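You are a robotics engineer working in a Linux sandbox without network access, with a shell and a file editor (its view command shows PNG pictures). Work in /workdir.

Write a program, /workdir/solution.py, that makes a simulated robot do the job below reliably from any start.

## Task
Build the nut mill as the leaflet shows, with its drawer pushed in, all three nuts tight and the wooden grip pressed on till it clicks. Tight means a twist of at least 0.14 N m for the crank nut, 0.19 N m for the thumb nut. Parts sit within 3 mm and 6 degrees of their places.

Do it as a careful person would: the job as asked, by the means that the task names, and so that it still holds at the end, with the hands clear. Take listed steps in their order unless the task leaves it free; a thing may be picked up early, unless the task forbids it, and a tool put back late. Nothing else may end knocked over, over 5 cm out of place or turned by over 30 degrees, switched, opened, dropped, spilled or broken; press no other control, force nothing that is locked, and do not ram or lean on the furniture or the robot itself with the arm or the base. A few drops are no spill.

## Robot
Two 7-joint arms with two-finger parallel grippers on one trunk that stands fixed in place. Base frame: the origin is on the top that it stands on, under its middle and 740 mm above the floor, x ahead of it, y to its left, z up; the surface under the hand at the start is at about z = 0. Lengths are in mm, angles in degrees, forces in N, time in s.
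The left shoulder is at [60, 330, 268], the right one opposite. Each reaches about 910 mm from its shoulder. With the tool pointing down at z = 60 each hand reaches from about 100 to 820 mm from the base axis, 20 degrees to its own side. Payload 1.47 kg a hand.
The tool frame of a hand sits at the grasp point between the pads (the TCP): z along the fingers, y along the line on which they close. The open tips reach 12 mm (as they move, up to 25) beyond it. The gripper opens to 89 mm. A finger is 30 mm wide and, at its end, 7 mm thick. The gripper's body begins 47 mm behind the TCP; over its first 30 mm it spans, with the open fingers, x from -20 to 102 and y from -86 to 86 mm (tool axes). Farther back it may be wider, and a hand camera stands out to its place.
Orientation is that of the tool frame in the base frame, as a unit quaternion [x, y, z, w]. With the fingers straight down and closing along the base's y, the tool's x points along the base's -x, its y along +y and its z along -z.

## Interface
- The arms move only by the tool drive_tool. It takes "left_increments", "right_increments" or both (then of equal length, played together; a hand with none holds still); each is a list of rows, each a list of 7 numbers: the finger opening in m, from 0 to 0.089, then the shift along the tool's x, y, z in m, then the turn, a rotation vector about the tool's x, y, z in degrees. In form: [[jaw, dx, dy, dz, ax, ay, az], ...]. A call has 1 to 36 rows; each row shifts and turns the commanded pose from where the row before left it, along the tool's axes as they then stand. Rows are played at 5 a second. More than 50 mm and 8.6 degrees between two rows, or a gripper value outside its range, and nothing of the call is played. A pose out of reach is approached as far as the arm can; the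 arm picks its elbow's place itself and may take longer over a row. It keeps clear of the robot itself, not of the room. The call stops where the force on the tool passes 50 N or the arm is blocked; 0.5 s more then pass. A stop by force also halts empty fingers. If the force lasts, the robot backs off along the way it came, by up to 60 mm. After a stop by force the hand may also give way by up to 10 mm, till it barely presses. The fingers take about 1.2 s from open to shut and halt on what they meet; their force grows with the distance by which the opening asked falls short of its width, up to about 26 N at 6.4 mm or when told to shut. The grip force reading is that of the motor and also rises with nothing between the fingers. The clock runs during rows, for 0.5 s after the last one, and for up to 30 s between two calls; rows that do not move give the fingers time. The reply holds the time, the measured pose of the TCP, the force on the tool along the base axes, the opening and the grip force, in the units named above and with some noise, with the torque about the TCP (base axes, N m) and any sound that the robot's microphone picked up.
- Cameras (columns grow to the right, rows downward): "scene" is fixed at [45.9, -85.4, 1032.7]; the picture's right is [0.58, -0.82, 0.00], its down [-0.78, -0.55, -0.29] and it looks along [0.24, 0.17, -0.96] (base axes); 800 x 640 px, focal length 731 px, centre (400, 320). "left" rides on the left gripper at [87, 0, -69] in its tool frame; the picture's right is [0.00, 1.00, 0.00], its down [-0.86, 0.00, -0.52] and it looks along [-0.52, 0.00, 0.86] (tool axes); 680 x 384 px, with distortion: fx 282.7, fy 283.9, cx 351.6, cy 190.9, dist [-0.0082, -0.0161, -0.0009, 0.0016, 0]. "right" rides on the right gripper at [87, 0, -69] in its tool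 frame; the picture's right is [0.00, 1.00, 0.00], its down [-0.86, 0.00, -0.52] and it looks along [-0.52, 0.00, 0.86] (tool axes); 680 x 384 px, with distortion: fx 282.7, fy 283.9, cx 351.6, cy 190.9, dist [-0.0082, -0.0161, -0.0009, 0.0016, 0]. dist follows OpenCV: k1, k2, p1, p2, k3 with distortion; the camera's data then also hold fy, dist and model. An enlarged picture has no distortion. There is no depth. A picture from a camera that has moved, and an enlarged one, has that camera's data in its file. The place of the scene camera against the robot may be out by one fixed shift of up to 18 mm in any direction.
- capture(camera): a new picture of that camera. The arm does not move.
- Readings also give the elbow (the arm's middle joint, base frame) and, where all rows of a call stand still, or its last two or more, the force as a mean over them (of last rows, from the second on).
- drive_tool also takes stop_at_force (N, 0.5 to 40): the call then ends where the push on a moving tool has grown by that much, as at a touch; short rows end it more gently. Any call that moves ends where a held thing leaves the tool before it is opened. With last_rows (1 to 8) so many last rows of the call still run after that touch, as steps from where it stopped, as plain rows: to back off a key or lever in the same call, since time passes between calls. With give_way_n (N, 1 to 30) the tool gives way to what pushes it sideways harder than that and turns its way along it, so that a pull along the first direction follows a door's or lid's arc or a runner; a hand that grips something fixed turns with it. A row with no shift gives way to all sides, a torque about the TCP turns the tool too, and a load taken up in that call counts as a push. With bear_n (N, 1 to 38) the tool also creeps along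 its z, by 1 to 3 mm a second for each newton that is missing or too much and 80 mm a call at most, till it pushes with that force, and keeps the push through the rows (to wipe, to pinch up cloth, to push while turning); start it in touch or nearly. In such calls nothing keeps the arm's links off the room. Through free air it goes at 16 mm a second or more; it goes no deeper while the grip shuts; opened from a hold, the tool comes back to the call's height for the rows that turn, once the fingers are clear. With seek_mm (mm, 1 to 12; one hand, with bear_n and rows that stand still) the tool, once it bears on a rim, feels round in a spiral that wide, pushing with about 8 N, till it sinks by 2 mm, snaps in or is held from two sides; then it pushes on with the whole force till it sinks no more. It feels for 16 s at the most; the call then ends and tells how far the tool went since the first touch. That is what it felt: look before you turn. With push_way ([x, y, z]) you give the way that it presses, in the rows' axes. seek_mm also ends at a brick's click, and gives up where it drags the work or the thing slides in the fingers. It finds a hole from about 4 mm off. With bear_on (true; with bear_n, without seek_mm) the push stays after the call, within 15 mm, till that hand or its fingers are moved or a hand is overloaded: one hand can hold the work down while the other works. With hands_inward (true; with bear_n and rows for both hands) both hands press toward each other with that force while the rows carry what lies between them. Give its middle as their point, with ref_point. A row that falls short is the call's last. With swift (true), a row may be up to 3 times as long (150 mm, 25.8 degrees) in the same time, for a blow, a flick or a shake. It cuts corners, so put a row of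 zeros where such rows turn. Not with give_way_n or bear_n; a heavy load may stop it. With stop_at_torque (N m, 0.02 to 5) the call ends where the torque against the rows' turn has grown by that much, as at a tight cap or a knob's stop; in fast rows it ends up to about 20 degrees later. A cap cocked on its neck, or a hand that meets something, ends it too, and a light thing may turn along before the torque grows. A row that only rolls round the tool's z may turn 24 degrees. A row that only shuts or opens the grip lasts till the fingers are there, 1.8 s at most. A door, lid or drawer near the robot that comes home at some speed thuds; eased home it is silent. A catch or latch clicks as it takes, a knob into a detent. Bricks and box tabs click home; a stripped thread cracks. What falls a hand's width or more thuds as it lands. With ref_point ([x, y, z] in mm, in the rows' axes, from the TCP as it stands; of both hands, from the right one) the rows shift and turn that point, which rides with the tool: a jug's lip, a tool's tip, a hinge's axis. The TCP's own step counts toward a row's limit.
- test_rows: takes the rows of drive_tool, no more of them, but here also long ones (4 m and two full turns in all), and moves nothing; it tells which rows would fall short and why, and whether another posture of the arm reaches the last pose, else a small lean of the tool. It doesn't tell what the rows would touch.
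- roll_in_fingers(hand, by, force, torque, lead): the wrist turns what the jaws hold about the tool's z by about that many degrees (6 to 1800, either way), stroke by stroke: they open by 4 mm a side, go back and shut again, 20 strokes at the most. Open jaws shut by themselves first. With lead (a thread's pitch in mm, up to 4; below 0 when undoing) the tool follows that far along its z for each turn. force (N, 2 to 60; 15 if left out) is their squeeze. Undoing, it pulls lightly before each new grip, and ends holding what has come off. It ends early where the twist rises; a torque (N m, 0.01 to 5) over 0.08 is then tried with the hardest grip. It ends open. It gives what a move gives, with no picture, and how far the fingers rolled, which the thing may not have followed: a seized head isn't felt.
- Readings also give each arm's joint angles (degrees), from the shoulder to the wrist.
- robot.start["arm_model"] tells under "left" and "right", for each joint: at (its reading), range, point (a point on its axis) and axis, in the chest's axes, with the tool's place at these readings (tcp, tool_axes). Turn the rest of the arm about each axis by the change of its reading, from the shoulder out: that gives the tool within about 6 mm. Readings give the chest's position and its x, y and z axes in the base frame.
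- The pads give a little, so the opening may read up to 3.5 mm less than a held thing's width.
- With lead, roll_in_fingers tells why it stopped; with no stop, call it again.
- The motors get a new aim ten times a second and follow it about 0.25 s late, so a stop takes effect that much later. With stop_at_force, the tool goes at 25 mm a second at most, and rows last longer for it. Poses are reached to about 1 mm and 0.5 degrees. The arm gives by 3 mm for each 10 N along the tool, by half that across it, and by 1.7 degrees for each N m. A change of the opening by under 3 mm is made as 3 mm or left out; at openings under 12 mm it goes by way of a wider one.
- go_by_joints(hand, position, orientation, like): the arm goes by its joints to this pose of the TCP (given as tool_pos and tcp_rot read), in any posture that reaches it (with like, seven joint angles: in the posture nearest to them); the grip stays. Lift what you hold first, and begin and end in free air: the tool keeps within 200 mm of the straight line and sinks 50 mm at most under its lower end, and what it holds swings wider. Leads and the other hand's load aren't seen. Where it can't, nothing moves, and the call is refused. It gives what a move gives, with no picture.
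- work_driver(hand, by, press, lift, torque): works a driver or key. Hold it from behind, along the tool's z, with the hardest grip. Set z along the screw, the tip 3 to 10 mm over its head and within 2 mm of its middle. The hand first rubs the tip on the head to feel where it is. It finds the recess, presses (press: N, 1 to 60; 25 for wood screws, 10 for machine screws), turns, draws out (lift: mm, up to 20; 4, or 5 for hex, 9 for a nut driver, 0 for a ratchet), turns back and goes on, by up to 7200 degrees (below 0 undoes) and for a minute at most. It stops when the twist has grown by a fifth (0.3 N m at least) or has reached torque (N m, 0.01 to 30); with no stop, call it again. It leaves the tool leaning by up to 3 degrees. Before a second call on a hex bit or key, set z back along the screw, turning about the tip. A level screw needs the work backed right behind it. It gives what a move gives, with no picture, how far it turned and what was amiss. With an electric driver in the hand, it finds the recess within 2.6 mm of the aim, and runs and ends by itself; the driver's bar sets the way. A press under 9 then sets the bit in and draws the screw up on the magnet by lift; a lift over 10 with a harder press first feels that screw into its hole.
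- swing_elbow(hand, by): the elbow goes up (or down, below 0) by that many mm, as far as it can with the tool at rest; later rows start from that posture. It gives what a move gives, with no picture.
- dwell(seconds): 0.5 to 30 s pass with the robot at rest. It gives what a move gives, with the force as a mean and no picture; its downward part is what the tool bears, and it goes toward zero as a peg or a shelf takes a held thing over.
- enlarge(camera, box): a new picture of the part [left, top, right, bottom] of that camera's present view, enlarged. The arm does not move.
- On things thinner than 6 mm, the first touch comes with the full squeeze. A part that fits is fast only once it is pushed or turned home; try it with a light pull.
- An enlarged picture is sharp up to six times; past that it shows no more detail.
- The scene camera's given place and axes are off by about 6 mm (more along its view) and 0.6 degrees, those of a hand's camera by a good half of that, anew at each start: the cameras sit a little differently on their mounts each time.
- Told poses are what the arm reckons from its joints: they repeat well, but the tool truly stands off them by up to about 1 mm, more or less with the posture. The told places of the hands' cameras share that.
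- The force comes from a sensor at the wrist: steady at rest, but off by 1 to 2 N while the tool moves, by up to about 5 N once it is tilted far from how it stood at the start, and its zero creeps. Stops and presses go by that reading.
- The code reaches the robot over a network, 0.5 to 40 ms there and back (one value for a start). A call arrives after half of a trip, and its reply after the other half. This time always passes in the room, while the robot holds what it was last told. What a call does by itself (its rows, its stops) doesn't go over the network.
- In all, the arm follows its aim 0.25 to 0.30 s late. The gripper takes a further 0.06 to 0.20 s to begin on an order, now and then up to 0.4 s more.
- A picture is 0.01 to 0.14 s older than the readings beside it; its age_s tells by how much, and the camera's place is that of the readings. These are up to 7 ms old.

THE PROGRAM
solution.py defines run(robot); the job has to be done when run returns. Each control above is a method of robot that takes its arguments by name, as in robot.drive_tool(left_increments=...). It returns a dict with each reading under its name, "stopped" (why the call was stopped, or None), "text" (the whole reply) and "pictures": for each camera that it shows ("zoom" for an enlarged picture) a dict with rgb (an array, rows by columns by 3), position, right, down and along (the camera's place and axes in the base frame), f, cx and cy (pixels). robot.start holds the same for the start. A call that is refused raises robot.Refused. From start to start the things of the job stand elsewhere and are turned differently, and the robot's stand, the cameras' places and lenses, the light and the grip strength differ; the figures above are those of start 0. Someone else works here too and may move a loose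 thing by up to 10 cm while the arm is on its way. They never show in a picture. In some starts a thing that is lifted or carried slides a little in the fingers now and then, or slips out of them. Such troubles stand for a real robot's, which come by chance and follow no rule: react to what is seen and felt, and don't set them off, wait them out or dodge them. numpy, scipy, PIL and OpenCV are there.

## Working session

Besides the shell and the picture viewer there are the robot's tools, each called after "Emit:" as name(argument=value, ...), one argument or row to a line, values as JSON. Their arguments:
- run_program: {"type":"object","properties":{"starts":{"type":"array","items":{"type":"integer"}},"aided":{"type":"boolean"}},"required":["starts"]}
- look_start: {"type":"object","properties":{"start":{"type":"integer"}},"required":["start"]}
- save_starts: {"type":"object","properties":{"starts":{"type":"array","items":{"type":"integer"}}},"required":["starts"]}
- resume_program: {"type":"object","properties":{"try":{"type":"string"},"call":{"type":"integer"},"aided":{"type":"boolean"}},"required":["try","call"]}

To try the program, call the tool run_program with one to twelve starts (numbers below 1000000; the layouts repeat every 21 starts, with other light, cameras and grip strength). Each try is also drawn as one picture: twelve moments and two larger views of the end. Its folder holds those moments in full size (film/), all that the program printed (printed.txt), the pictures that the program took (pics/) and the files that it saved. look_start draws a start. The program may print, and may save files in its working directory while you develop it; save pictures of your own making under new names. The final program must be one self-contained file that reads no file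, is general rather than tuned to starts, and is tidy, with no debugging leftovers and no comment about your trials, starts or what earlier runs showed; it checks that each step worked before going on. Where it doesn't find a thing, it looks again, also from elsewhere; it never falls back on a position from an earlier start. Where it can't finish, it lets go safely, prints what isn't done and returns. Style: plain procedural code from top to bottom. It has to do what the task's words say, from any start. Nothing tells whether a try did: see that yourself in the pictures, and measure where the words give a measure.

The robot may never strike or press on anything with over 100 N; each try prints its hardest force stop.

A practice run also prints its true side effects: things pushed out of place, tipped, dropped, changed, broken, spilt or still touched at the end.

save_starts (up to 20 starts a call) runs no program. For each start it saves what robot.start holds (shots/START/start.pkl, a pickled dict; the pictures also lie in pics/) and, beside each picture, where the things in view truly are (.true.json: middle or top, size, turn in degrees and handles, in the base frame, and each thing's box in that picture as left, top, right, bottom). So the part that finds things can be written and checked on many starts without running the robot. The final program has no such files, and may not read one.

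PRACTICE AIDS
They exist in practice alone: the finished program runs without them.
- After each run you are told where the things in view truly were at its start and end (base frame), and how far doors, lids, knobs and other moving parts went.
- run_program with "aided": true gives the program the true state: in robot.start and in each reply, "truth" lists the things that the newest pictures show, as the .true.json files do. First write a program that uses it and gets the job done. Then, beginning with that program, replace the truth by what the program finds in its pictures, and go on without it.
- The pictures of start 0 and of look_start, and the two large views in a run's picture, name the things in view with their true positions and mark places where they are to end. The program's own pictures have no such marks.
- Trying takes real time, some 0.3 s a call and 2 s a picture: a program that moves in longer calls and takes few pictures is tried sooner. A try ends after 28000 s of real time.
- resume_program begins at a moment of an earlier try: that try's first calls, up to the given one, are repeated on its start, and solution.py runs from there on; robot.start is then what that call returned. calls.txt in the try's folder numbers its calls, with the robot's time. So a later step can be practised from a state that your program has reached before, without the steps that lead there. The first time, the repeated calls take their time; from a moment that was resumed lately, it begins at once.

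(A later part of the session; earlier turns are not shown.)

Emit:
run_program(
  starts=[10],
  aided=true,
)

```text
start 10: the program ran to its end; ended at 1 s after 16 calls; force stops 0; side effects: none; picture: runs/004_start10/film.png
truly, at the start (base frame, mm): mill body middle [451.0, 245.0, 73.0], turned -82.0 degrees; meal drawer middle [136.0, 474.0, 19.0], turned 9.0 degrees; burr ring middle [453.0, 432.0, 12.0], turned 79.0 degrees; cone shaft middle [428.0, 26.0, 73.0], turned -102.0 degrees; brass hopper middle [326.0, 568.0, 26.0], turned 12.0 degrees; bridge bar middle [384.0, 36.0, 23.0], turned -102.0 degrees; nylon bush middle [166.0, 93.0, 5.0], turned 10.0 degrees; knurled collar middle [261.0, 258.0, 8.0], turned 97.0 degrees; crank arm middle [216.0, 25.0, 16.0], turned 142.0 degrees; long spacer middle [345.0, 222.0, 30.0], turned 20.0 degrees; long spacer middle [314.0, 343.0, 30.0], turned -157.0 degrees; wooden grip middle [224.0, 115.0, 12.0], turned 100.0 degrees; crank nut middle [270.0, 165.0, 9.0], turned 154.0 degrees; thumb nut middle [145.0, 174.0, 9.0], turned 145.0 degrees; thumb nut middle [238.0, 358.0, 9.0], turned 164.0 degrees; parts board middle [387.0, 35.0, 9.0], turned -102.0 degrees
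truly, at the end (base frame, mm): mill body middle [451.0, 245.0, 73.0], turned -82.0 degrees; meal drawer middle [136.0, 474.0, 19.0], turned 9.0 degrees; burr ring middle [453.0, 432.0, 12.0], turned 79.0 degrees; cone shaft middle [428.0, 26.0, 73.0], turned -102.0 degrees; brass hopper middle [326.0, 568.0, 26.0], turned 12.0 degrees; bridge bar middle [384.0, 36.0, 23.0], turned -102.0 degrees; nylon bush middle [166.0, 93.0, 5.0], turned 10.0 degrees; knurled collar middle [261.0, 258.0, 8.0], turned 97.0 degrees; crank arm middle [216.0, 25.0, 16.0], turned 142.0 degrees; long spacer middle [345.0, 222.0, 30.0], turned 20.0 degrees; long spacer middle [314.0, 343.0, 30.0], turned -157.0 degrees; wooden grip middle [224.0, 115.0, 12.0], turned 100.0 degrees; crank nut middle [270.0, 165.0, 9.0], turned 154.0 degrees; thumb nut middle [145.0, 174.0, 9.0], turned 145.0 degrees; thumb nut middle [238.0, 358.0, 9.0], turned 164.0 degrees; parts board middle [387.0, 35.0, 9.0], turned -102.0 degrees
26.0], "size": [85.0, 85.0, 52.0], "yaw": 12.0, "tilt": 0, "foot_top_z": [0.0, 52.0]}, {"name": "bridge bar", "centre": [384.0, 36.0, 23.0], "size": [142.0, 24.0, 10.0], "yaw": -102.0, "tilt": 0, "foot_top_z": [18.0, 28.0]}, {"name": "nylon bush", "centre": [166.0, 93.0, 5.0], "size": [24.0, 23.0, 10.0], "yaw": 10.0, "tilt": 0, "foot_top_z": [0.0, 10.0]}, {"name": "knurled collar", "centre": [261.0, 258.0, 8.0], "size": [28.0, 27.0, 15.0], "yaw": 97.0, "tilt": 0, "foot_top_z": [0.0, 15.0]}, {"name": "crank arm", "centre": [216.0, 25.0, 16.0], "size": [97.0, 20.0, 32.0], "yaw": 142.0, "tilt": 0, "foot_top_z": [0.0, 32.0]}, {"name": "long spacer", "centre": [345.0, 222.0, 30.0], "size": [20.0, 19.0, 60.0], "yaw": 20.0, "tilt": 0, "foot_top_z": [0.0, 60.0]}, {"name": "long spacer",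 "centre": [314.0, 343.0, 30.0], "size": [20.0, 19.0, 60.0], "yaw": -157.0, "tilt": 0, "foot_top_z": [0.0, 60.0]}, {"name": "wooden grip", "centre": [224.0, 115.0, 12.0], "size": [26.0, 26.0, 40.0], "yaw": 100.0, "tilt": 83, "foot_top_z": [-6.0, 30.0]}, {"name": "crank nut", "centre": [270.0, 165.0, 9.0], "size": [22.0, 22.0, 18.0], "yaw": 154.0, "tilt": 0, "foot_top_z": [0.0, 18.0]}, {"name": "thumb nut", "centre": [145.0, 174.0, 9.0], "size": [26.0, 26.0, 18.0], "yaw": 145.0, "tilt": 0, "foot_top_z": [0.0, 18.0]}, {"name": "thumb nut", "centre": [238.0, 358.0, 9.0], "size": [26.0, 26.0, 18.0], "yaw": 164.0, "tilt": 0, "foot_top_z": [0.0, 18.0]}, {"name": "parts board", "centre": [387.0, 35.0, 9.0], "size": [180.0, 124.0, 18.0], "yaw": -102.0, "tilt": 0, "foot_top_z": [0.0, 18.0]}]
mill body 3.12 times; it has an f, cx and cy of its own
meal drawer 4.67 times; it has an f, cx and cy of its own
burr ring 5.97 times; it has an f, cx and cy of its own
cone shaft 4.02 times; it has an f, cx and cy of its own
brass hopper 5.87 times; it has an f, cx and cy of its own
bridge bar 3.51 times; it has an f, cx and cy of its own
nylon bush 5.97 times; it has an f, cx and cy of its own
knurled collar 5.97 times; it has an f, cx and cy of its own
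crank arm 5.16 times; it has an f, cx and cy of its own
long spacer 5.97 times; it has an f, cx and cy of its own
long spacer 5.97 times; it has an f, cx and cy of its own
wooden grip 5.93 times; it has an f, cx and cy of its own
crank nut 5.97 times; it has an f, cx and cy of its own
thumb nut 5.93 times; it has an f, cx and cy of its own
thumb nut 5.93 times; it has an f, cx and cy of its own
parts board 2.77 times; it has an f, cx and cy of its own
```

```bash
cd /workdir; cat > dev/mont.py <<'E'
import cv2,numpy as np,sys
def mont(files,out,cols=4,w=400,gain=1.6):
    ims=[]
    for a in files:
        im=cv2.imread(a) if isinstance(a,str) else a
        im=np.clip(im*float(gain),0,255).astype('u1')
        im=cv2.resize(im,(w,int(im.shape[0]*w/im.shape[1])),interpolation=cv2.INTER_AREA)
        if isinstance(a,str): cv2.putText(im,a.split('/')[-1][:-4],(4,14),0,0.45,(0,255,255),1)
        ims.append(im)
    h=max(i.shape[0] for i in ims)
    ims=[np.pad(i,((0,h-i.shape[0]),(0,0),(0,0))) for i in ims]
    while len(ims)%cols: ims.append(ims[0]*0)
    cv2.imwrite(out,np.vstack([np.hstack(ims[i:i+cols]) for i in range(0,len(ims),cols)]))
if __name__=='__main__':
    mont(sys.argv[5:],sys.argv[1],int(sys.argv[2]),int(sys.argv[3]),float(sys.argv[4]))
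E
python3 dev/mont.py dev/m.png 4 480 1.6 runs/004_start10/pics/*zoom.png
```

```text
(no output)
```

View /workdir/dev/m.png

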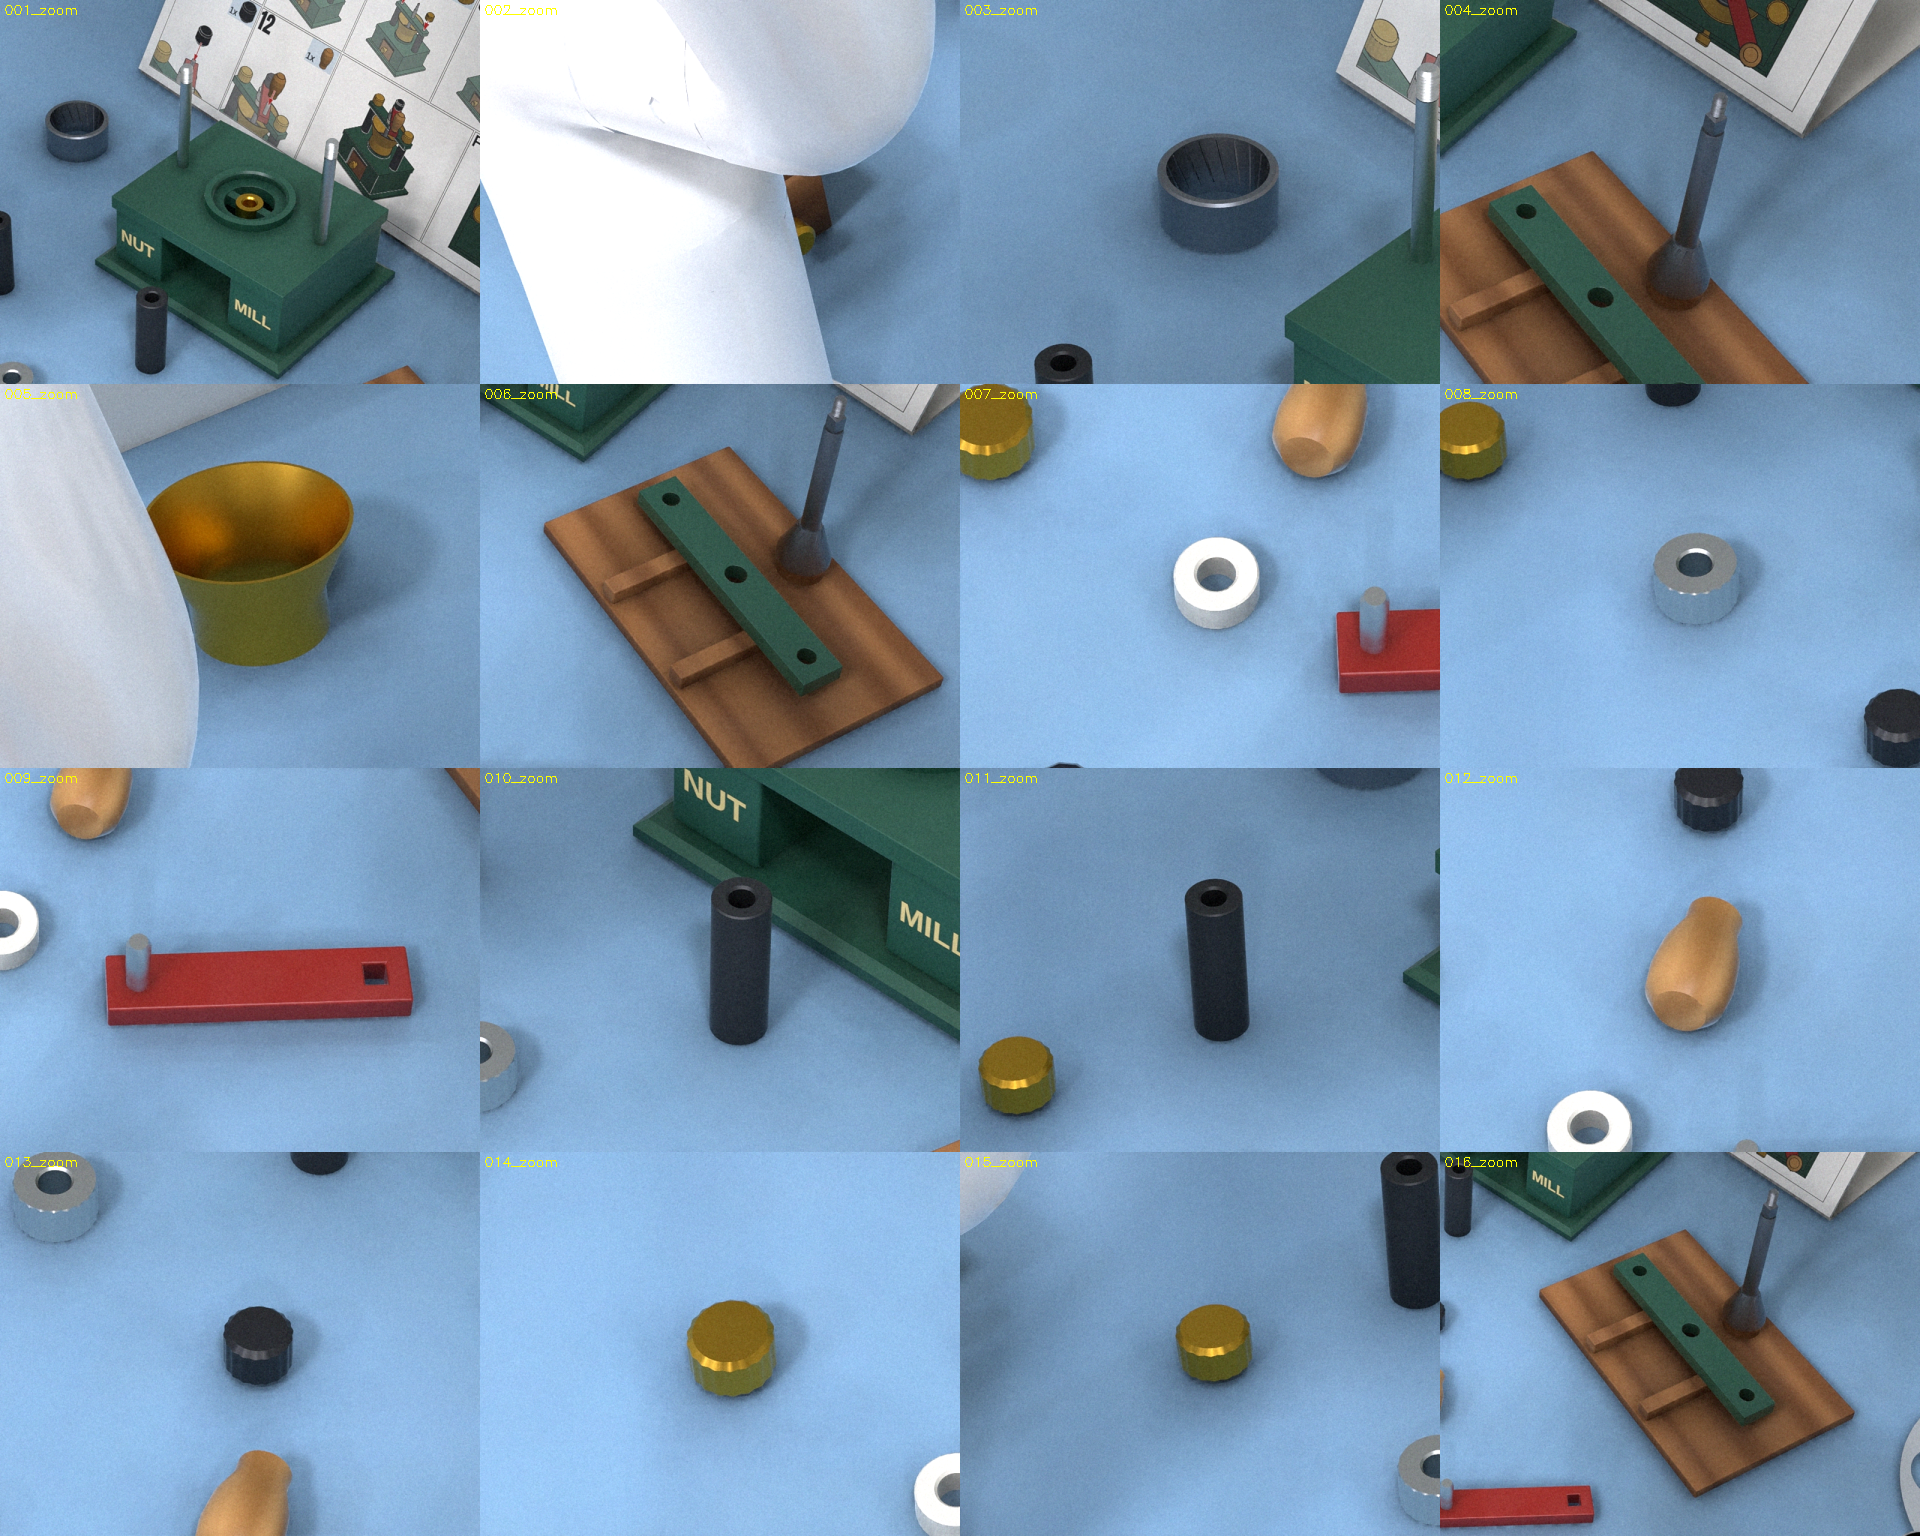

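View /workdir/runs/004_start10/film.png

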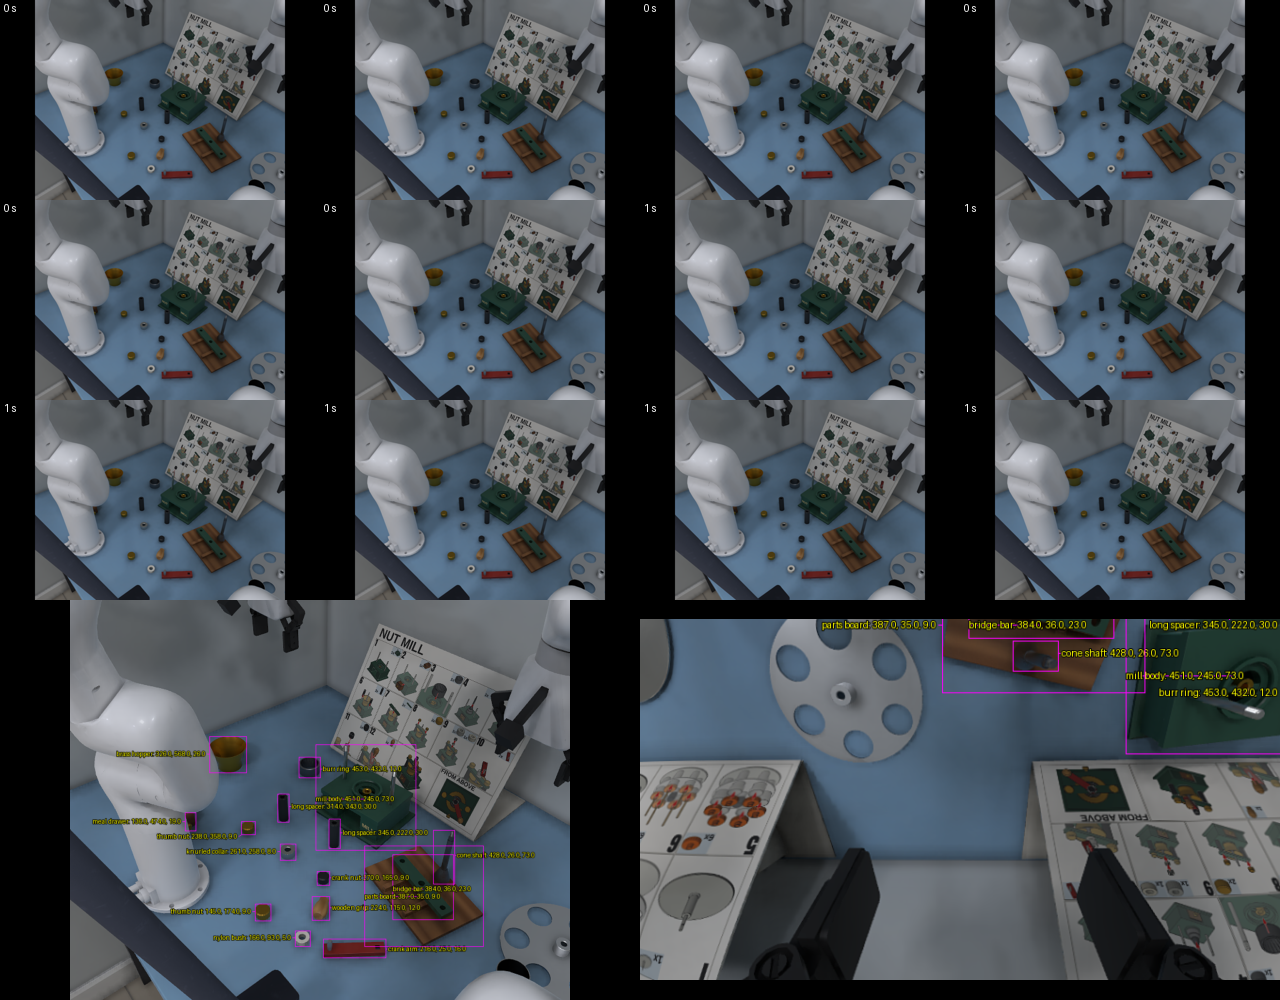

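```bash
cd /workdir; cat > solution.py <<'E'
import numpy as np, cv2, json, os, time, sys
def run(robot):
    print(os.getcwd(), os.listdir('.'), os.path.exists('/workdir/dev'), sys.version, os.cpu_count())
    print([a for a in dir(robot) if not a.startswith('_')])
    def call(n,**k):
        t=time.time()
        try: r=getattr(robot,n)(**k)
        except robot.Refused as e:
            print(n,'REFUSED',e); return
        print('==',n,round(time.time()-t,2),list(r.keys()),{c:p['rgb'].shape for c,p in r.get('pictures',{}).items()}, round(time.time()-t,2))
        print(r['text'])
        return r
    call('drive_tool',left_increments=[[0.089,0.01,0,0,0,0,0]]*5)
    call('drive_tool',left_increments=[[0.089,0.0002,0,0,0,0,0]]*1)
    call('test_rows',left_increments=[[0.089,0.4,0,0.2,0,0,0]]*1)
    call('test_rows',left_increments=[[0.089,0.0,0,0.0,0,0,170]]*1)
    call('test_rows',left_increments=[[0.089,0.0,0,0.0,0,0,-170]]*1)
    call('go_by_joints',hand='left',position=[350,300,300],orientation=[0,1,0,0])
    call('capture',camera='left')
    r=call('enlarge',camera='left',box=[0,0,680,384])
    print({a:b for a,b in r['pictures']['zoom'].items() if a!='rgb'})
    r=call('enlarge',camera='left',box=[200,100,400,300])
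    print({a:b for a,b in r['pictures']['zoom'].items() if a!='rgb'})
    r=call('enlarge',camera='left',box=[200,100,400,150])
    print({a:b for a,b in r['pictures']['zoom'].items() if a!='rgb'})
    call('dwell',seconds=0.5)
    call('swing_elbow',hand='left',by=-30)
E
```

```text
(no output)
```

Emit:
run_program(
  starts=[10],
)

```text
start 10: the program ran to its end; ended at 6 s after 12 calls; force stops 0; side effects: none; picture: runs/005_start10/film.png
truly, at the start (base frame, mm): mill body middle [451.0, 245.0, 73.0], turned -82.0 degrees; meal drawer middle [136.0, 474.0, 19.0], turned 9.0 degrees; burr ring middle [453.0, 432.0, 12.0], turned 79.0 degrees; cone shaft middle [428.0, 26.0, 73.0], turned -102.0 degrees; brass hopper middle [326.0, 568.0, 26.0], turned 12.0 degrees; bridge bar middle [384.0, 36.0, 23.0], turned -102.0 degrees; nylon bush middle [166.0, 93.0, 5.0], turned 10.0 degrees; knurled collar middle [261.0, 258.0, 8.0], turned 97.0 degrees; crank arm middle [216.0, 25.0, 16.0], turned 142.0 degrees; long spacer middle [345.0, 222.0, 30.0], turned 20.0 degrees; long spacer middle [314.0, 343.0, 30.0], turned -157.0 degrees; wooden grip middle [224.0, 115.0, 12.0], turned 100.0 degrees; crank nut middle [270.0, 165.0, 9.0], turned 154.0 degrees; thumb nut middle [145.0, 174.0, 9.0], turned 145.0 degrees; thumb nut middle [238.0, 358.0, 9.0], turned 164.0 degrees; parts board middle [387.0, 35.0, 9.0], turned -102.0 degrees
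truly, at the end (base frame, mm): mill body middle [451.0, 245.0, 73.0], turned -82.0 degrees; burr ring middle [453.0, 432.0, 12.0], turned 79.0 degrees; cone shaft middle [428.0, 26.0, 73.0], turned -102.0 degrees; brass hopper middle [326.0, 568.0, 26.0], turned 12.0 degrees; bridge bar middle [384.0, 36.0, 23.0], turned -102.0 degrees; nylon bush middle [166.0, 93.0, 5.0], turned 10.0 degrees; knurled collar middle [261.0, 258.0, 8.0], turned 97.0 degrees; crank arm middle [216.0, 25.0, 16.0], turned 142.0 degrees; long spacer middle [345.0, 222.0, 30.0], turned 20.0 degrees; long spacer middle [314.0, 343.0, 30.0], turned -157.0 degrees; wooden grip middle [224.0, 115.0, 12.0], turned 100.0 degrees; crank nut middle [270.0, 165.0, 9.0], turned 154.0 degrees; thumb nut middle [145.0, 174.0, 9.0], turned 145.0 degrees; thumb nut middle [238.0, 358.0, 9.0], turned 164.0 degrees; parts board middle [387.0, 35.0, 9.0], turned -102.0 degrees; six-hole deck middle [468.0, -185.0, 11.0], turned -90.0 degrees
n
{'position': array([262.8, 300.7, 368.5]), 'right': array([5.e-04, 1.e+00, 1.e-03]), 'down': array([ 0.8571, -0.001 ,  0.5152]), 'along': array([ 5.152e-01,  6.000e-04, -8.570e-01]), 'f': 955.5, 'cx': 516.4, 'cy': 415.0, 'age_s': 0.034}
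== dwell 0.51 ['stopped', 'text', 'time', 'left_tool_pos', 'left_tcp_rot', 'left_wrist_force', 'left_mean force', 'left_wrist_torque', 'left_opening', 'left_grip_force', 'left_joint angles', 'left_elbow', 'right_tool_pos', 'right_tcp_rot', 'right_wrist_force', 'right_mean force', 'right_wrist_torque', 'right_opening', 'right_grip_force', 'right_joint angles', 'right_elbow', 'chest position', 'chest axes', 'pictures'] {} 0.51
time: 5.2
left_tool_pos: [349.9, 300.2, 300.1]
left_tcp_rot: [0.0, 1.0, 0.0, 0.0]
left_wrist_force: [0.3, 0.0, 0.1]
left_mean force: [0.21, 0.09, 0.18]
left_wrist_torque: [0.0, 0.04, 0.01]
left_opening: 89.0
left_grip_force: 0.1
left_joint angles: [-76.6, -70.7, 44.3, 132.9, 43.2, 105.7, 135.5]
left_elbow: [34.2, 65.1, 400.1]
right_tool_pos: [498.7, -29.1, 277.1]
right_tcp_rot: [0.0, 1.0, 0.001, 0.0]
right_wrist_force: [0.0, 0.0, 0.0]
right_mean force: [0.02, 0.0, 0.02]
right_wrist_torque: [0.01, 0.0, 0.0]
right_opening: 89.0
right_grip_force: 0.1
right_joint angles: [8.1, 12.0, 29.4, 95.8, -6.1, 73.8, -141.3]
right_elbow: [161.0, -290.0, 545.1]
chest position: [0.2, 0.1, 268.0]
chest axes: [[1.0, 0.0, 0.0], [0.0, 1.0, 0.0], [0.0, 0.0, 1.0]]
== swing_elbow 0.56 ['stopped', 'text', 'time', 'left_tool_pos', 'left_tcp_rot', 'left_wrist_force', 'left_wrist_torque', 'left_opening', 'left_grip_force', 'left_joint angles', 'left_elbow', 'right_tool_pos', 'right_tcp_rot', 'right_wrist_force', 'right_wrist_torque', 'right_opening', 'right_grip_force', 'right_joint angles', 'right_elbow', 'chest position', 'chest axes', 'pictures'] {} 0.56
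time: 6.2
left_tool_pos: [350.0, 300.1, 300.2]
left_tcp_rot: [0.0, 1.0, 0.0, 0.0]
left_wrist_force: [0.1, -0.1, 0.1]
left_wrist_torque: [0.01, 0.02, 0.01]
left_opening: 89.0
left_grip_force: 0.0
left_joint angles: [-81.7, -75.4, 44.2, 132.2, 45.9, 110.1, 131.6]
left_elbow: [56.9, 54.1, 379.0]
right_tool_pos: [498.8, -29.2, 277.1]
right_tcp_rot: [0.0, 1.0, 0.001, 0.0]
right_wrist_force: [0.2, -0.1, 0.1]
right_wrist_torque: [0.02, 0.03, 0.0]
right_opening: 89.0
right_grip_force: 0.0
right_joint angles: [8.1, 11.9, 29.4, 95.8, -6.1, 73.8, -141.3]
right_elbow: [161.0, -290.0, 545.1]
chest position: [0.2, 0.1, 268.0]
chest axes: [[1.0, 0.0, 0.0], [0.0, 1.0, 0.0], [0.0, 0.0, 1.0]]
```

```bash
cd /workdir; cat runs/005*/printed.txt | cut -c1-700 | head -120; ls runs/005*/pics
```

```text
/workdir/runs/005_start10 ['.link', 'solution.py', 'printed.txt', 'pics'] True 3.13.15 (main, Aug  5 2026, 12:25:43) [GCC 15.3.0] 2
['Refused', 'start']
== drive_tool 0.71 ['stopped', 'text', 'time', 'left_tool_pos', 'left_tcp_rot', 'left_wrist_force', 'left_wrist_torque', 'left_opening', 'left_grip_force', 'left_joint angles', 'left_elbow', 'right_tool_pos', 'right_tcp_rot', 'right_wrist_force', 'right_wrist_torque', 'right_opening', 'right_grip_force', 'right_joint angles', 'right_elbow', "left joints allow a turn about the tool's z of", 'chest position', 'chest axes', 'pictures'] {} 0.71
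time: 1.6
left_tool_pos: [368.2, 485.3, 312.6]
left_tcp_rot: [-0.001, 1.0, 0.0, 0.0]
left_wrist_force: [0.2, 0.2, 0.2]
left_wrist_torque: [-0.03, 0.04, 0.01]
left_opening: 89.0
left_grip_force: 0.0
left_joint angles: [-30.3, -26.2, 2.9, 128.1, 1.3, 78.1, 152.1]
left_elbow: [-10.0, 285.9, 554.0]
right_tool_pos: [498.8, -29.2, 277.1]
right_tcp_rot: [0.0, 1.0, 0.001, 0.0]
right_wrist_force: [-0.1, 0.0, 0.0]
right_wrist_torque: [0.0, -0.02, 0.0]
right_opening: 89.0
right_grip_force: 0.1
right_joint angles: [8.1, 12.0, 29.4, 95.8, -6.1, 73.8, -141.3]
right_elbow: [161.0, -290.0, 545.1]
left joints allow a turn about the tool's z of: [360.0, -30.0]
chest position: [0.2, 0.1, 268.0]
chest axes: [[1.0, 0.0, 0.0], [0.0, 1.0, 0.0], [0.0, 0.0, 1.0]]
== drive_tool 0.33 ['stopped', 'text', 'time', 'left_tool_pos', 'left_tcp_rot', 'left_wrist_force', 'left_wrist_torque', 'left_opening', 'left_grip_force', 'left_joint angles', 'left_elbow', 'right_tool_pos', 'right_tcp_rot', 'right_wrist_force', 'right_wrist_torque', 'right_opening', 'right_grip_force', 'right_joint angles', 'right_elbow', "left joints allow a turn about the tool's z of", 'chest position', 'chest axes', 'pictures'] {} 0.33
time: 2.4
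left_tool_pos: [368.3, 485.3, 312.5]
left_tcp_rot: [-0.001, 1.0, 0.0, 0.0]
left_wrist_force: [0.1, 0.0, 0.3]
left_wrist_torque: [0.01, 0.0, 0.0]
left_opening: 89.0
left_grip_force: 0.0
left_joint angles: [-30.3, -26.2, 2.9, 128.0, 1.3, 78.2, 152.1]
left_elbow: [-10.0, 285.9, 554.0]
right_tool_pos: [498.8, -29.2, 277.1]
right_tcp_rot: [0.0, 1.0, 0.001, 0.0]
right_wrist_force: [0.0, -0.1, 0.0]
right_wrist_torque: [0.01, 0.0, 0.0]
right_opening: 89.0
right_grip_force: 0.1
right_joint angles: [8.1, 11.9, 29.4, 95.8, -6.1, 73.8, -141.3]
right_elbow: [161.0, -290.0, 545.1]
left joints allow a turn about the tool's z of: [360.0, -30.0]
chest position: [0.2, 0.1, 268.0]
chest axes: [[1.0, 0.0, 0.0], [0.0, 1.0, 0.0], [0.0, 0.0, 1.0]]
== test_rows 0.22 ['stopped', 'text', 'every row is in reach', 'pictures'] {} 0.22
every row is in reach
== test_rows 0.11 ['stopped', 'text', 'every row is in reach', 'pictures'] {} 0.11
every row is in reach
== test_rows 0.29 ['stopped', 'text', 'left hand would fall short', 'pictures'] {} 0.29
left hand would fall short: row 1 (row 1: the arm would meet the robot's body; short by 0.0 mm and 70.0 degrees; another posture of the arm reaches the last pose)
== go_by_joints 0.75 ['stopped', 'text', 'time', 'left_tool_pos', 'left_tcp_rot', 'left_wrist_force', 'left_wrist_torque', 'left_opening', 'left_grip_force', 'left_joint angles', 'left_elbow', 'right_tool_pos', 'right_tcp_rot', 'right_wrist_force', 'right_wrist_torque', 'right_opening', 'right_grip_force', 'right_joint angles', 'right_elbow', 'chest position', 'chest axes', 'pictures'] {} 0.75
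time: 4.1
left_tool_pos: [350.0, 300.1, 300.0]
left_tcp_rot: [0.0, 1.0, 0.002, -0.001]
left_wrist_force: [-0.1, 0.1, 0.0]
left_wrist_torque: [0.0, -0.01, 0.01]
left_opening: 89.0
left_grip_force: 0.1
left_joint angles: [-76.6, -70.9, 44.4, 132.9, 43.2, 105.7, 135.5]
left_elbow: [35.0, 64.0, 398.9]
right_tool_pos: [498.8, -29.4, 277.1]
right_tcp_rot: [0.0, 1.0, 0.0, 0.0]
right_wrist_force: [0.0, 0.0, 0.1]
right_wrist_torque: [0.0, 0.01, 0.0]
right_opening: 89.0
right_grip_force: 0.1
right_joint angles: [8.1, 11.9, 29.4, 95.9, -6.1, 73.7, -141.3]
right_elbow: [161.0, -290.0, 545.1]
chest position: [0.2, 0.1, 268.0]
chest axes: [[1.0, -0.0001, 0.0], [0.0001, 1.0, 0.0], [0.0, 0.0, 1.0]]
== capture 0.63 ['stopped', 'text', 'taken', 'pictures'] {'left': (384, 680, 3)} 0.63
taken
== enlarge 0.43 ['stopped', 'text', '0.85 times; it has an f, cx and cy of its own', 'pictures'] {'zoom': (385, 680, 3)} 0.43
0.85 times; it has an f, cx and cy of its own
{'position': array([262.9, 300.7, 368.5]), 'right': array([2.0e-04, 1.0e+00, 1.6e-03]), 'down': array([ 0.857 , -0.0011,  0.5152]), 'along': array([ 0.5152,  0.0013, -0.857 ]), 'f': 239.2, 'cx': 366.7, 'cy': 188.5, 'age_s': 0.041}
== enlarge 0.39 ['stopped', 'text', '1.92 times; it has an f, cx and cy of its own', 'pictures'] {'zoom': (385, 680, 3)} 0.39
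1.92 times; it has an f, cx and cy of its own
{'position': array([262.8, 300.7, 368.5]), 'right': array([4.0e-04, 1.0e+00, 1.3e-03]), 'down': array([ 0.8571, -0.0011,  0.5152]), 'along': array([ 0.5152,  0.0009, -0.857 ]), 'f': 542.0, 'cx': 440.4, 'cy': 174.5, 'age_s': 0.037}
== enlarge 0.36 ['stopped', 'text', '3.38 times; it has an f, cx and cy of its own', 'pictures'] {'zoom': (385, 680, 3)} 0.36
3.38 times; it has an f, cx and cy of its own
{'position': array([262.8, 300.7, 368.5]), 'right': array([5.e-04, 1.e+00, 1.e-03]), 'down': array([ 0.8571, -0.001 ,  0.5152]), 'along': array([ 5.152e-01,  6.000e-04, -8.570e-01]), 'f': 955.5, 'cx': 516.4, 'cy': 415.0, 'age_s': 0.034}
== dwell 0.51 ['stopped', 'text', 'time', 'left_tool_pos', 'left_tcp_rot', 'left_wrist_force', 'left_mean force', 'left_wrist_torque', 'left_opening', 'left_grip_force', 'left_joint angles', 'left_elbow', 'right_tool_pos', 'right_tcp_rot', 'right_wrist_force', 'right_mean force', 'right_wrist_torque', 'right_opening', 'right_grip_force', 'right_joint angles', 'right_elbow', 'chest position', 'chest axes', 'pictures'] {} 0.51
time: 5.2
left_tool_pos: [349.9, 300.2, 300.1]
left_tcp_rot: [0.0, 1.0, 0.0, 0.0]
left_wrist_force: [0.3, 0.0, 0.1]
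left_mean force: [0.21, 0.09, 0.18]
left_wrist_torque: [0.0, 0.04, 0.01]
left_opening: 89.0
left_grip_force: 0.1
left_joint angles: [-76.6, -70.7, 44.3, 132.9, 43.2, 105.7, 135.5]
left_elbow: [34.2, 65.1, 400.1]
right_tool_pos: [498.7, -29.1, 277.1]
right_tcp_rot: [0.0, 1.0, 0.001, 0.0]
right_wrist_force: [0.0, 0.0, 0.0]
right_mean force: [0.02, 0.0, 0.02]
right_wrist_torque: [0.01, 0.0, 0.0]
right_opening: 89.0
right_grip_force: 0.1
right_joint angles: [8.1, 12.0, 29.4, 95.8, -6.1, 73.8, -141.3]
right_elbow: [161.0, -290.0, 545.1]
chest position: [0.2, 0.1, 268.0]
chest axes: [[1.0, 0.0, 0.0], [0.0, 1.0, 0.0], [0.0, 0.0, 1.0]]
== swing_elbow 0.56 ['stopped', 'text', 'time', 'left_tool_pos', 'left_tcp_rot', 'left_wrist_force', 'left_wrist_torque', 'left_opening', 'left_grip_force', 'left_joint angles', 'left_elbow', 'right_tool_pos', 'right_tcp_rot', 'right_wrist_force', 'right_wrist_torque', 'right_opening', 'right_grip_force', 'right_joint angles', 'right_elbow', 'chest position', 'chest axes', 'pictures'] {} 0.56
time: 6.2
left_tool_pos: [350.0, 300.1, 300.2]
left_tcp_rot: [0.0, 1.0, 0.0, 0.0]
left_wrist_force: [0.1, -0.1, 0.1]
left_wrist_torque: [0.01, 0.02, 0.01]
left_opening: 89.0
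left_grip_force: 0.0
left_joint angles: [-81.7, -75.4, 44.2, 132.2, 45.9, 110.1, 131.6]
left_elbow: [56.9, 54.1, 379.0]
right_tool_pos: [498.8, -29.2, 277.1]
right_tcp_rot: [0.0, 1.0, 0.001, 0.0]
right_wrist_force: [0.2, -0.1, 0.1]
right_wrist_torque: [0.02, 0.03, 0.0]
right_opening: 89.0
right_grip_force: 0.0
right_joint angles: [8.1, 11.9, 29.4, 95.8, -6.1, 73.8, -141.3]
000_left.json
000_left.png
000_right.json
000_right.png
000_scene.json
000_scene.png
007_left.json
007_left.png
008_zoom.json
008_zoom.png
009_zoom.json
009_zoom.png
010_zoom.json
010_zoom.png
```

```bash
cd /workdir
cat > dev/base0.py <<'E'
import numpy as np, cv2, time, pickle
from scipy.spatial.transform import Rotation as Rot
LOG=open('log.txt','a',buffering=1)
def log(*a): print(*a,file=LOG)
np.set_printoptions(precision=2,suppress=True,linewidth=200)
SH={'left':np.array([60,330.]),'right':np.array([60,-330.])}
def wrap(a): return (a+180)%360-180
def rv(v): return Rot.from_rotvec(v,degrees=True).as_matrix()
def ori(h,pitch=0,side=0): return rv([0,0,h])@np.diag([1,-1,-1.])@rv([0,pitch,0])@rv([side,0,0])
class B:
    def __init__(s,robot):
        s.robot=robot; s.r=robot.start; s.jaw={h:min(89,s.r[h+'_opening']) for h in SH}; s.shots=[]
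    def call(s,n,**k):
        r=getattr(s.robot,n)(**k)
        if 'left_tool_pos' in r: s.r=r
        return r
    def pose(s,h): return np.array(s.r[h+'_tool_pos']),Rot.from_quat(s.r[h+'_tcp_rot']).as_matrix()
    def show(s,h,tag=''):
        r=s.r; p,R=s.pose(h)
        extra=[l for l in r['text'].split('\n') if not l.startswith(('left_','right_','chest','time','left joints','right joints'))]
        log(tag,'t',r['time'],p,'h %.1f'%np.degrees(np.arctan2(R[1,0],R[0,0])),'F',r[h+'_wrist_force'],'T',r[h+'_wrist_torque'],'op',r[h+'_opening'],r[h+'_grip_force'],'J',r[h+'_joint angles'],r['stopped'],extra)
    def param(s,h,p,R):
        d=p[:2]-SH[h]; az=np.degrees(np.arctan2(d[1],d[0]))
        z=R[:,2]; ax=np.cross([0,0,-1],z); n=np.linalg.norm(ax); lean=ax/max(n,1e-9)*np.degrees(np.arctan2(n,-z[2]))
        R0=rv(-lean)@R; hd=np.degrees(np.arctan2(R0[1,0],R0[0,0]))
        l=rv([0,0,-az])@lean
        return np.array([az,np.hypot(*d),p[2],wrap(hd-az),l[0],l[1]])
    def unparam(s,h,q):
        Z=rv([0,0,q[0]])
        return np.r_[SH[h],0]+Z@[q[1],0,q[2]], Z@rv([q[4],q[5],0])@ori(q[3])
    def rows(s,h,poses):
        p,R=s.pose(h); out=[]
        for p1,R1 in poses:
            out.append([s.jaw[h]/1000,*(R.T@(p1-p)/1000),*Rot.from_matrix(R.T@R1).as_rotvec(degrees=True)]); p,R=p1,R1
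        return [[float(v) for v in r] for r in out]
    def play(s,h,poses,**k):
        rows=s.rows(h,poses)
        for i in range(0,len(rows),36):
            r=s.call('drive_tool',**{h+'_increments':rows[i:i+36]},**k)
            if r['stopped']: break
        return r
    def go(s,h,p,R,step=40):
        p=np.array(p,float); a=s.param(h,*s.pose(h)); b=s.param(h,p,R)
        j7=s.r[h+'_joint angles'][6]*(1 if h=='left' else -1); a[3]=j7+wrap(a[3]-j7)
        n=1
        while True:
            P=[s.unparam(h,a+(b-a)*t) for t in np.linspace(0,1,n+1)[1:]]
            rows=np.array(s.rows(h,P))
            if np.linalg.norm(rows[:,1:4],axis=1).max()<step/1000 and np.linalg.norm(rows[:,4:],axis=1).max()<8.3: break
            n+=1
        return s.play(h,P,)
    def line(s,h,p,R=None,step=30,still=0,**k):
        p0,R0=s.pose(h); p=np.array(p,float); R=R0 if R is None else R
        w=Rot.from_matrix(R0.T@R).as_rotvec(degrees=True)
        n=int(max(np.linalg.norm(p-p0)/step,np.linalg.norm(w)/8))+1
        return s.play(h,[(p0+(p-p0)*t,R0@rv(w*t)) for t in np.r_[np.linspace(0,1,n+1)[1:],np.ones(still)]],**k)
    def grip(s,h,w):
        s.jaw[h]=w; return s.call('drive_tool',**{h+'_increments':[[w/1000,0,0,0,0,0,0]]*2})
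    def snap(s,cam,tag,at=None,half=50,box=None):
        if at is not None:
            if cam=='scene': c=s.robot.start['pictures']['scene']; d=np.array(at)-c['position']; q=np.array([d@c['right'],d@c['down'],d@c['along']]); f,cx,cy,asp=c['f'],400,320,800/640
            else:
                p,R=s.pose(cam); d=R.T@(np.array(at)-p)-[87,0,-69]; q=np.array([d[1],d@[-.856,0,-.517],d@[-.517,0,.856]]); f,cx,cy,asp=283,351.6,190.9,680/385
            u,v=cx+f*q[0]/q[2],cy+f*q[1]/q[2]; w=f*half/q[2]
            box=[int(u-w*asp),int(v-w),int(u+w*asp),int(v+w)]
        r=s.call('enlarge',camera=cam,box=box) if box else s.call('capture',camera=cam)
        pic=list(r['pictures'].values())[0]
        s.shots.append(dict(tag=tag,cam=cam,pic=pic,pose=s.pose(cam) if cam!='scene' else None,opening=s.r.get(cam+'_opening')))
        return r
    def save(s): pickle.dump(s.shots,open('shots.pkl','wb'))
E
cat > solution.py <<'E'
import sys; sys.path.insert(0,'/workdir/dev')
from base0 import *
def run(robot):
    b=B(robot); L='left'
    T={t['name']:t for t in robot.start['truth']}
    c=np.array(T['mill body']['centre']); c[2]=66
    p,R=b.pose(L); b.line(L,[p[0],p[1],330]); b.show(L)
    p,R=b.pose('right'); b.go('right',[300,-380,330],ori(-120)); b.show('right')
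    az=np.degrees(np.arctan2(c[1]-330,c[0]-60))
    for z,rolls in ((260,(150,100,50,0,-50,-100,-150)),(190,(-150,-100,100,150))):
        for ro in rolls:
            if z<200 and ro==100: b.line(L,[c[0],c[1],280]); b.go(L,[c[0],c[1],280],ori(az+ro))
            b.go(L,[c[0],c[1],z+30*(abs(ro)<60)],ori(az+ro)); b.show(L,'roll %d'%ro)
            b.snap(L,'full'); b.snap(L,'mill',c,100); b.snap(L,'seat',c,35)
    b.line(L,[c[0],c[1],300])
    for w in (89,70,50,30,20,10,0):
        b.grip(L,w); b.show(L,'jaw'); b.snap(L,'fingers',box=[130,190,570,384]); b.snap('scene','hand',b.pose(L)[0]+[0,0,60],130)
    b.save()
E
```

```text
(no output)
```

Emit:
run_program(
  starts=[10],
  aided=true,
)

```text
start 10: the program crashed; ended at 41 s after 53 calls; force stops 0; side effects: none; picture: runs/006_start10/film.png
truly, at the start (base frame, mm): mill body middle [451.0, 245.0, 73.0], turned -82.0 degrees; meal drawer middle [136.0, 474.0, 19.0], turned 9.0 degrees; burr ring middle [453.0, 432.0, 12.0], turned 79.0 degrees; cone shaft middle [428.0, 26.0, 73.0], turned -102.0 degrees; brass hopper middle [326.0, 568.0, 26.0], turned 12.0 degrees; bridge bar middle [384.0, 36.0, 23.0], turned -102.0 degrees; nylon bush middle [166.0, 93.0, 5.0], turned 10.0 degrees; knurled collar middle [261.0, 258.0, 8.0], turned 97.0 degrees; crank arm middle [216.0, 25.0, 16.0], turned 142.0 degrees; long spacer middle [345.0, 222.0, 30.0], turned 20.0 degrees; long spacer middle [314.0, 343.0, 30.0], turned -157.0 degrees; wooden grip middle [224.0, 115.0, 12.0], turned 100.0 degrees; crank nut middle [270.0, 165.0, 9.0], turned 154.0 degrees; thumb nut middle [145.0, 174.0, 9.0], turned 145.0 degrees; thumb nut middle [238.0, 358.0, 9.0], turned 164.0 degrees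; parts board middle [387.0, 35.0, 9.0], turned -102.0 degrees
truly, at the end (base frame, mm): mill body middle [451.0, 245.0, 73.0], turned -82.0 degrees; meal drawer middle [136.0, 474.0, 19.0], turned 9.0 degrees; burr ring middle [453.0, 432.0, 12.0], turned 79.0 degrees; cone shaft middle [428.0, 26.0, 73.0], turned -102.0 degrees; brass hopper middle [326.0, 568.0, 26.0], turned 12.0 degrees; bridge bar middle [384.0, 36.0, 23.0], turned -102.0 degrees; nylon bush middle [166.0, 93.0, 5.0], turned 10.0 degrees; knurled collar middle [261.0, 258.0, 8.0], turned 97.0 degrees; crank arm middle [216.0, 25.0, 16.0], turned 142.0 degrees; long spacer middle [345.0, 222.0, 30.0], turned 20.0 degrees; long spacer middle [314.0, 343.0, 30.0], turned -157.0 degrees; wooden grip middle [224.0, 115.0, 12.0], turned 100.0 degrees; crank nut middle [270.0, 165.0, 9.0], turned 154.0 degrees; thumb nut middle [145.0, 174.0, 9.0], turned 145.0 degrees; thumb nut middle [238.0, 358.0, 9.0], turned 164.0 degrees; leaflet middle [645.0, 264.0, 135.0], turned -89.0 degrees
Traceback (most recent call last):
  File "solution.py", line 17, in run
    b.grip(L,w); b.show(L,'jaw'); b.snap(L,'fingers',box=[130,190,570,384]); b.snap('scene','hand',b.pose(L)[0]+[0,0,60],130)
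                                                                             ~~~~~~^^^^^^^^^^^^^^^^^^^^^^^^^^^^^^^^^^^^^^^^^^
  File "/workdir/dev/base0.py", line 66, in snap
    r=s.call('enlarge',camera=cam,box=box) if box else s.call('capture',camera=cam)
      ~~~~~~^^^^^^^^^^^^^^^^^^^^^^^^^^^^^^
  File "/workdir/dev/base0.py", line 14, in call
    r=getattr(s.robot,n)(**k)
Refused: -45 is not a number from 0 to 640
```

```bash
cd /workdir; cat runs/006*/log.txt | cut -c1-250; ls runs/006*/pics | grep png | tr '\n' ' '
```

```text
 t 0.8 [418.4 485.6 329.8] h -179.9 F [0.0, -0.1, 0.8] T [0.01, -0.01, 0.01] op 89.0 0.0 J [-29.4, -17.3, 5.1, 117.8, 1.5, 79.4, 155.2] None []
 t 9.4 [ 299.5 -380.4  328.5] h -120.0 F [-0.2, 0.3, 0.0] T [-0.04, -0.01, 0.01] op 89.0 0.1 J [-45.4, -51.1, 20.0, 137.6, 15.6, 91.4, 88.0] None []
roll 150 t 12.2 [450.9 245.6 260.6] h 137.8 F [0.3, 0.3, 0.1] T [-0.05, 0.04, 0.01] op 89.0 0.1 J [-11.7, -15.6, 21.6, 126.5, 6.1, 68.2, 144.8] None []
roll 100 t 14.3 [451.5 244.9 259.6] h 87.7 F [0.4, 0.3, -0.1] T [-0.04, 0.05, 0.0] op 89.0 0.1 J [-5.6, -14.9, 16.2, 126.6, 4.4, 67.9, 96.2] None []
roll 50 t 16.3 [450.1 244.9 289.9] h 37.8 F [0.1, 0.1, 0.0] T [-0.01, 0.01, 0.0] op 89.0 0.0 J [0.3, -15.8, 10.6, 122.8, 3.0, 72.6, 47.4] None []
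roll 0 t 18.4 [451.3 245.  289.7] h -12.3 F [0.1, 0.3, 0.2] T [-0.04, 0.01, 0.0] op 89.0 0.0 J [6.1, -15.3, 5.4, 122.6, 1.5, 72.5, -1.4] None []
roll -50 t 20.4 [451.  245.4 289.8] h -62.1 F [0.2, 0.2, 0.2] T [-0.03, 0.03, 0.0] op 89.0 0.0 J [11.8, -15.1, 0.5, 122.3, 0.0, 72.9, -49.9] None []
roll -100 t 23.3 [451.3 243.8 260.2] h -112.5 F [0.3, 0.4, 0.1] T [-0.06, 0.04, 0.02] op 89.0 0.0 J [17.3, -14.2, -4.5, 126.3, -1.1, 68.2, -99.1] None []
roll -150 t 25.1 [451.1 244.9 260.5] h -162.3 F [0.3, 0.1, 0.3] T [-0.01, 0.04, 0.01] op 89.0 0.0 J [22.7, -14.8, -9.6, 126.7, -2.3, 67.7, -148.0] None []
roll -150 t 26.2 [450.4 245.4 189.6] h -162.2 F [0.1, 0.0, 0.5] T [0.0, 0.01, 0.0] op 89.0 0.0 J [22.5, -10.8, -9.9, 134.9, -2.4, 55.8, -148.0] None []
roll -100 t 28.3 [451.3 244.2 190. ] h -112.2 F [0.2, 0.3, -0.2] T [-0.03, 0.02, 0.01] op 89.0 0.0 J [18.0, -10.6, -5.4, 134.8, -1.2, 55.7, -98.7] None []
roll 100 t 36.5 [451.  245.2 190.2] h 87.4 F [0.1, -0.1, 0.0] T [0.03, 0.0, 0.01] op 89.0 0.1 J [-4.8, -11.1, 16.4, 134.8, 3.8, 55.9, 96.6] None []
roll 150 t 38.5 [450.6 245.1 190. ] h 138.2 F [0.2, 0.1, 0.2] T [-0.02, 0.02, 0.01] op 89.0 0.1 J [-9.6, -11.6, 21.0, 135.2, 5.1, 55.6, 146.3] None []
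jaw t 41.0 [451.9 244.2 300.2] h 138.1 F [0.0, 0.4, 0.2] T [-0.05, 0.0, 0.0] op 89.0 0.0 J [-9.8, -16.1, 19.5, 120.6, 5.2, 74.7, 145.6] None []
000_left.png 000_right.png 000_scene.png 006_left.png 007_zoom.png 008_zoom.png 011_left.png 012_zoom.png 013_zoom.png 015_left.png 016_zoom.png 017_zoom.png 019_left.png 020_zoom.png 021_zoom.png 024_left.png 025_zoom.png 026_zoom.png 028_left.png 029_zoom.png 030_zoom.png 032_left.png 033_zoom.png 034_zoom.png 037_left.png 038_zoom.png 039_zoom.png 041_left.png 042_zoom.png 043_zoom.png 048_left.png 049_zoom.png 050_zoom.png 052_left.png 053_zoom.png 054_zoom.png 058_zoom.png 
```

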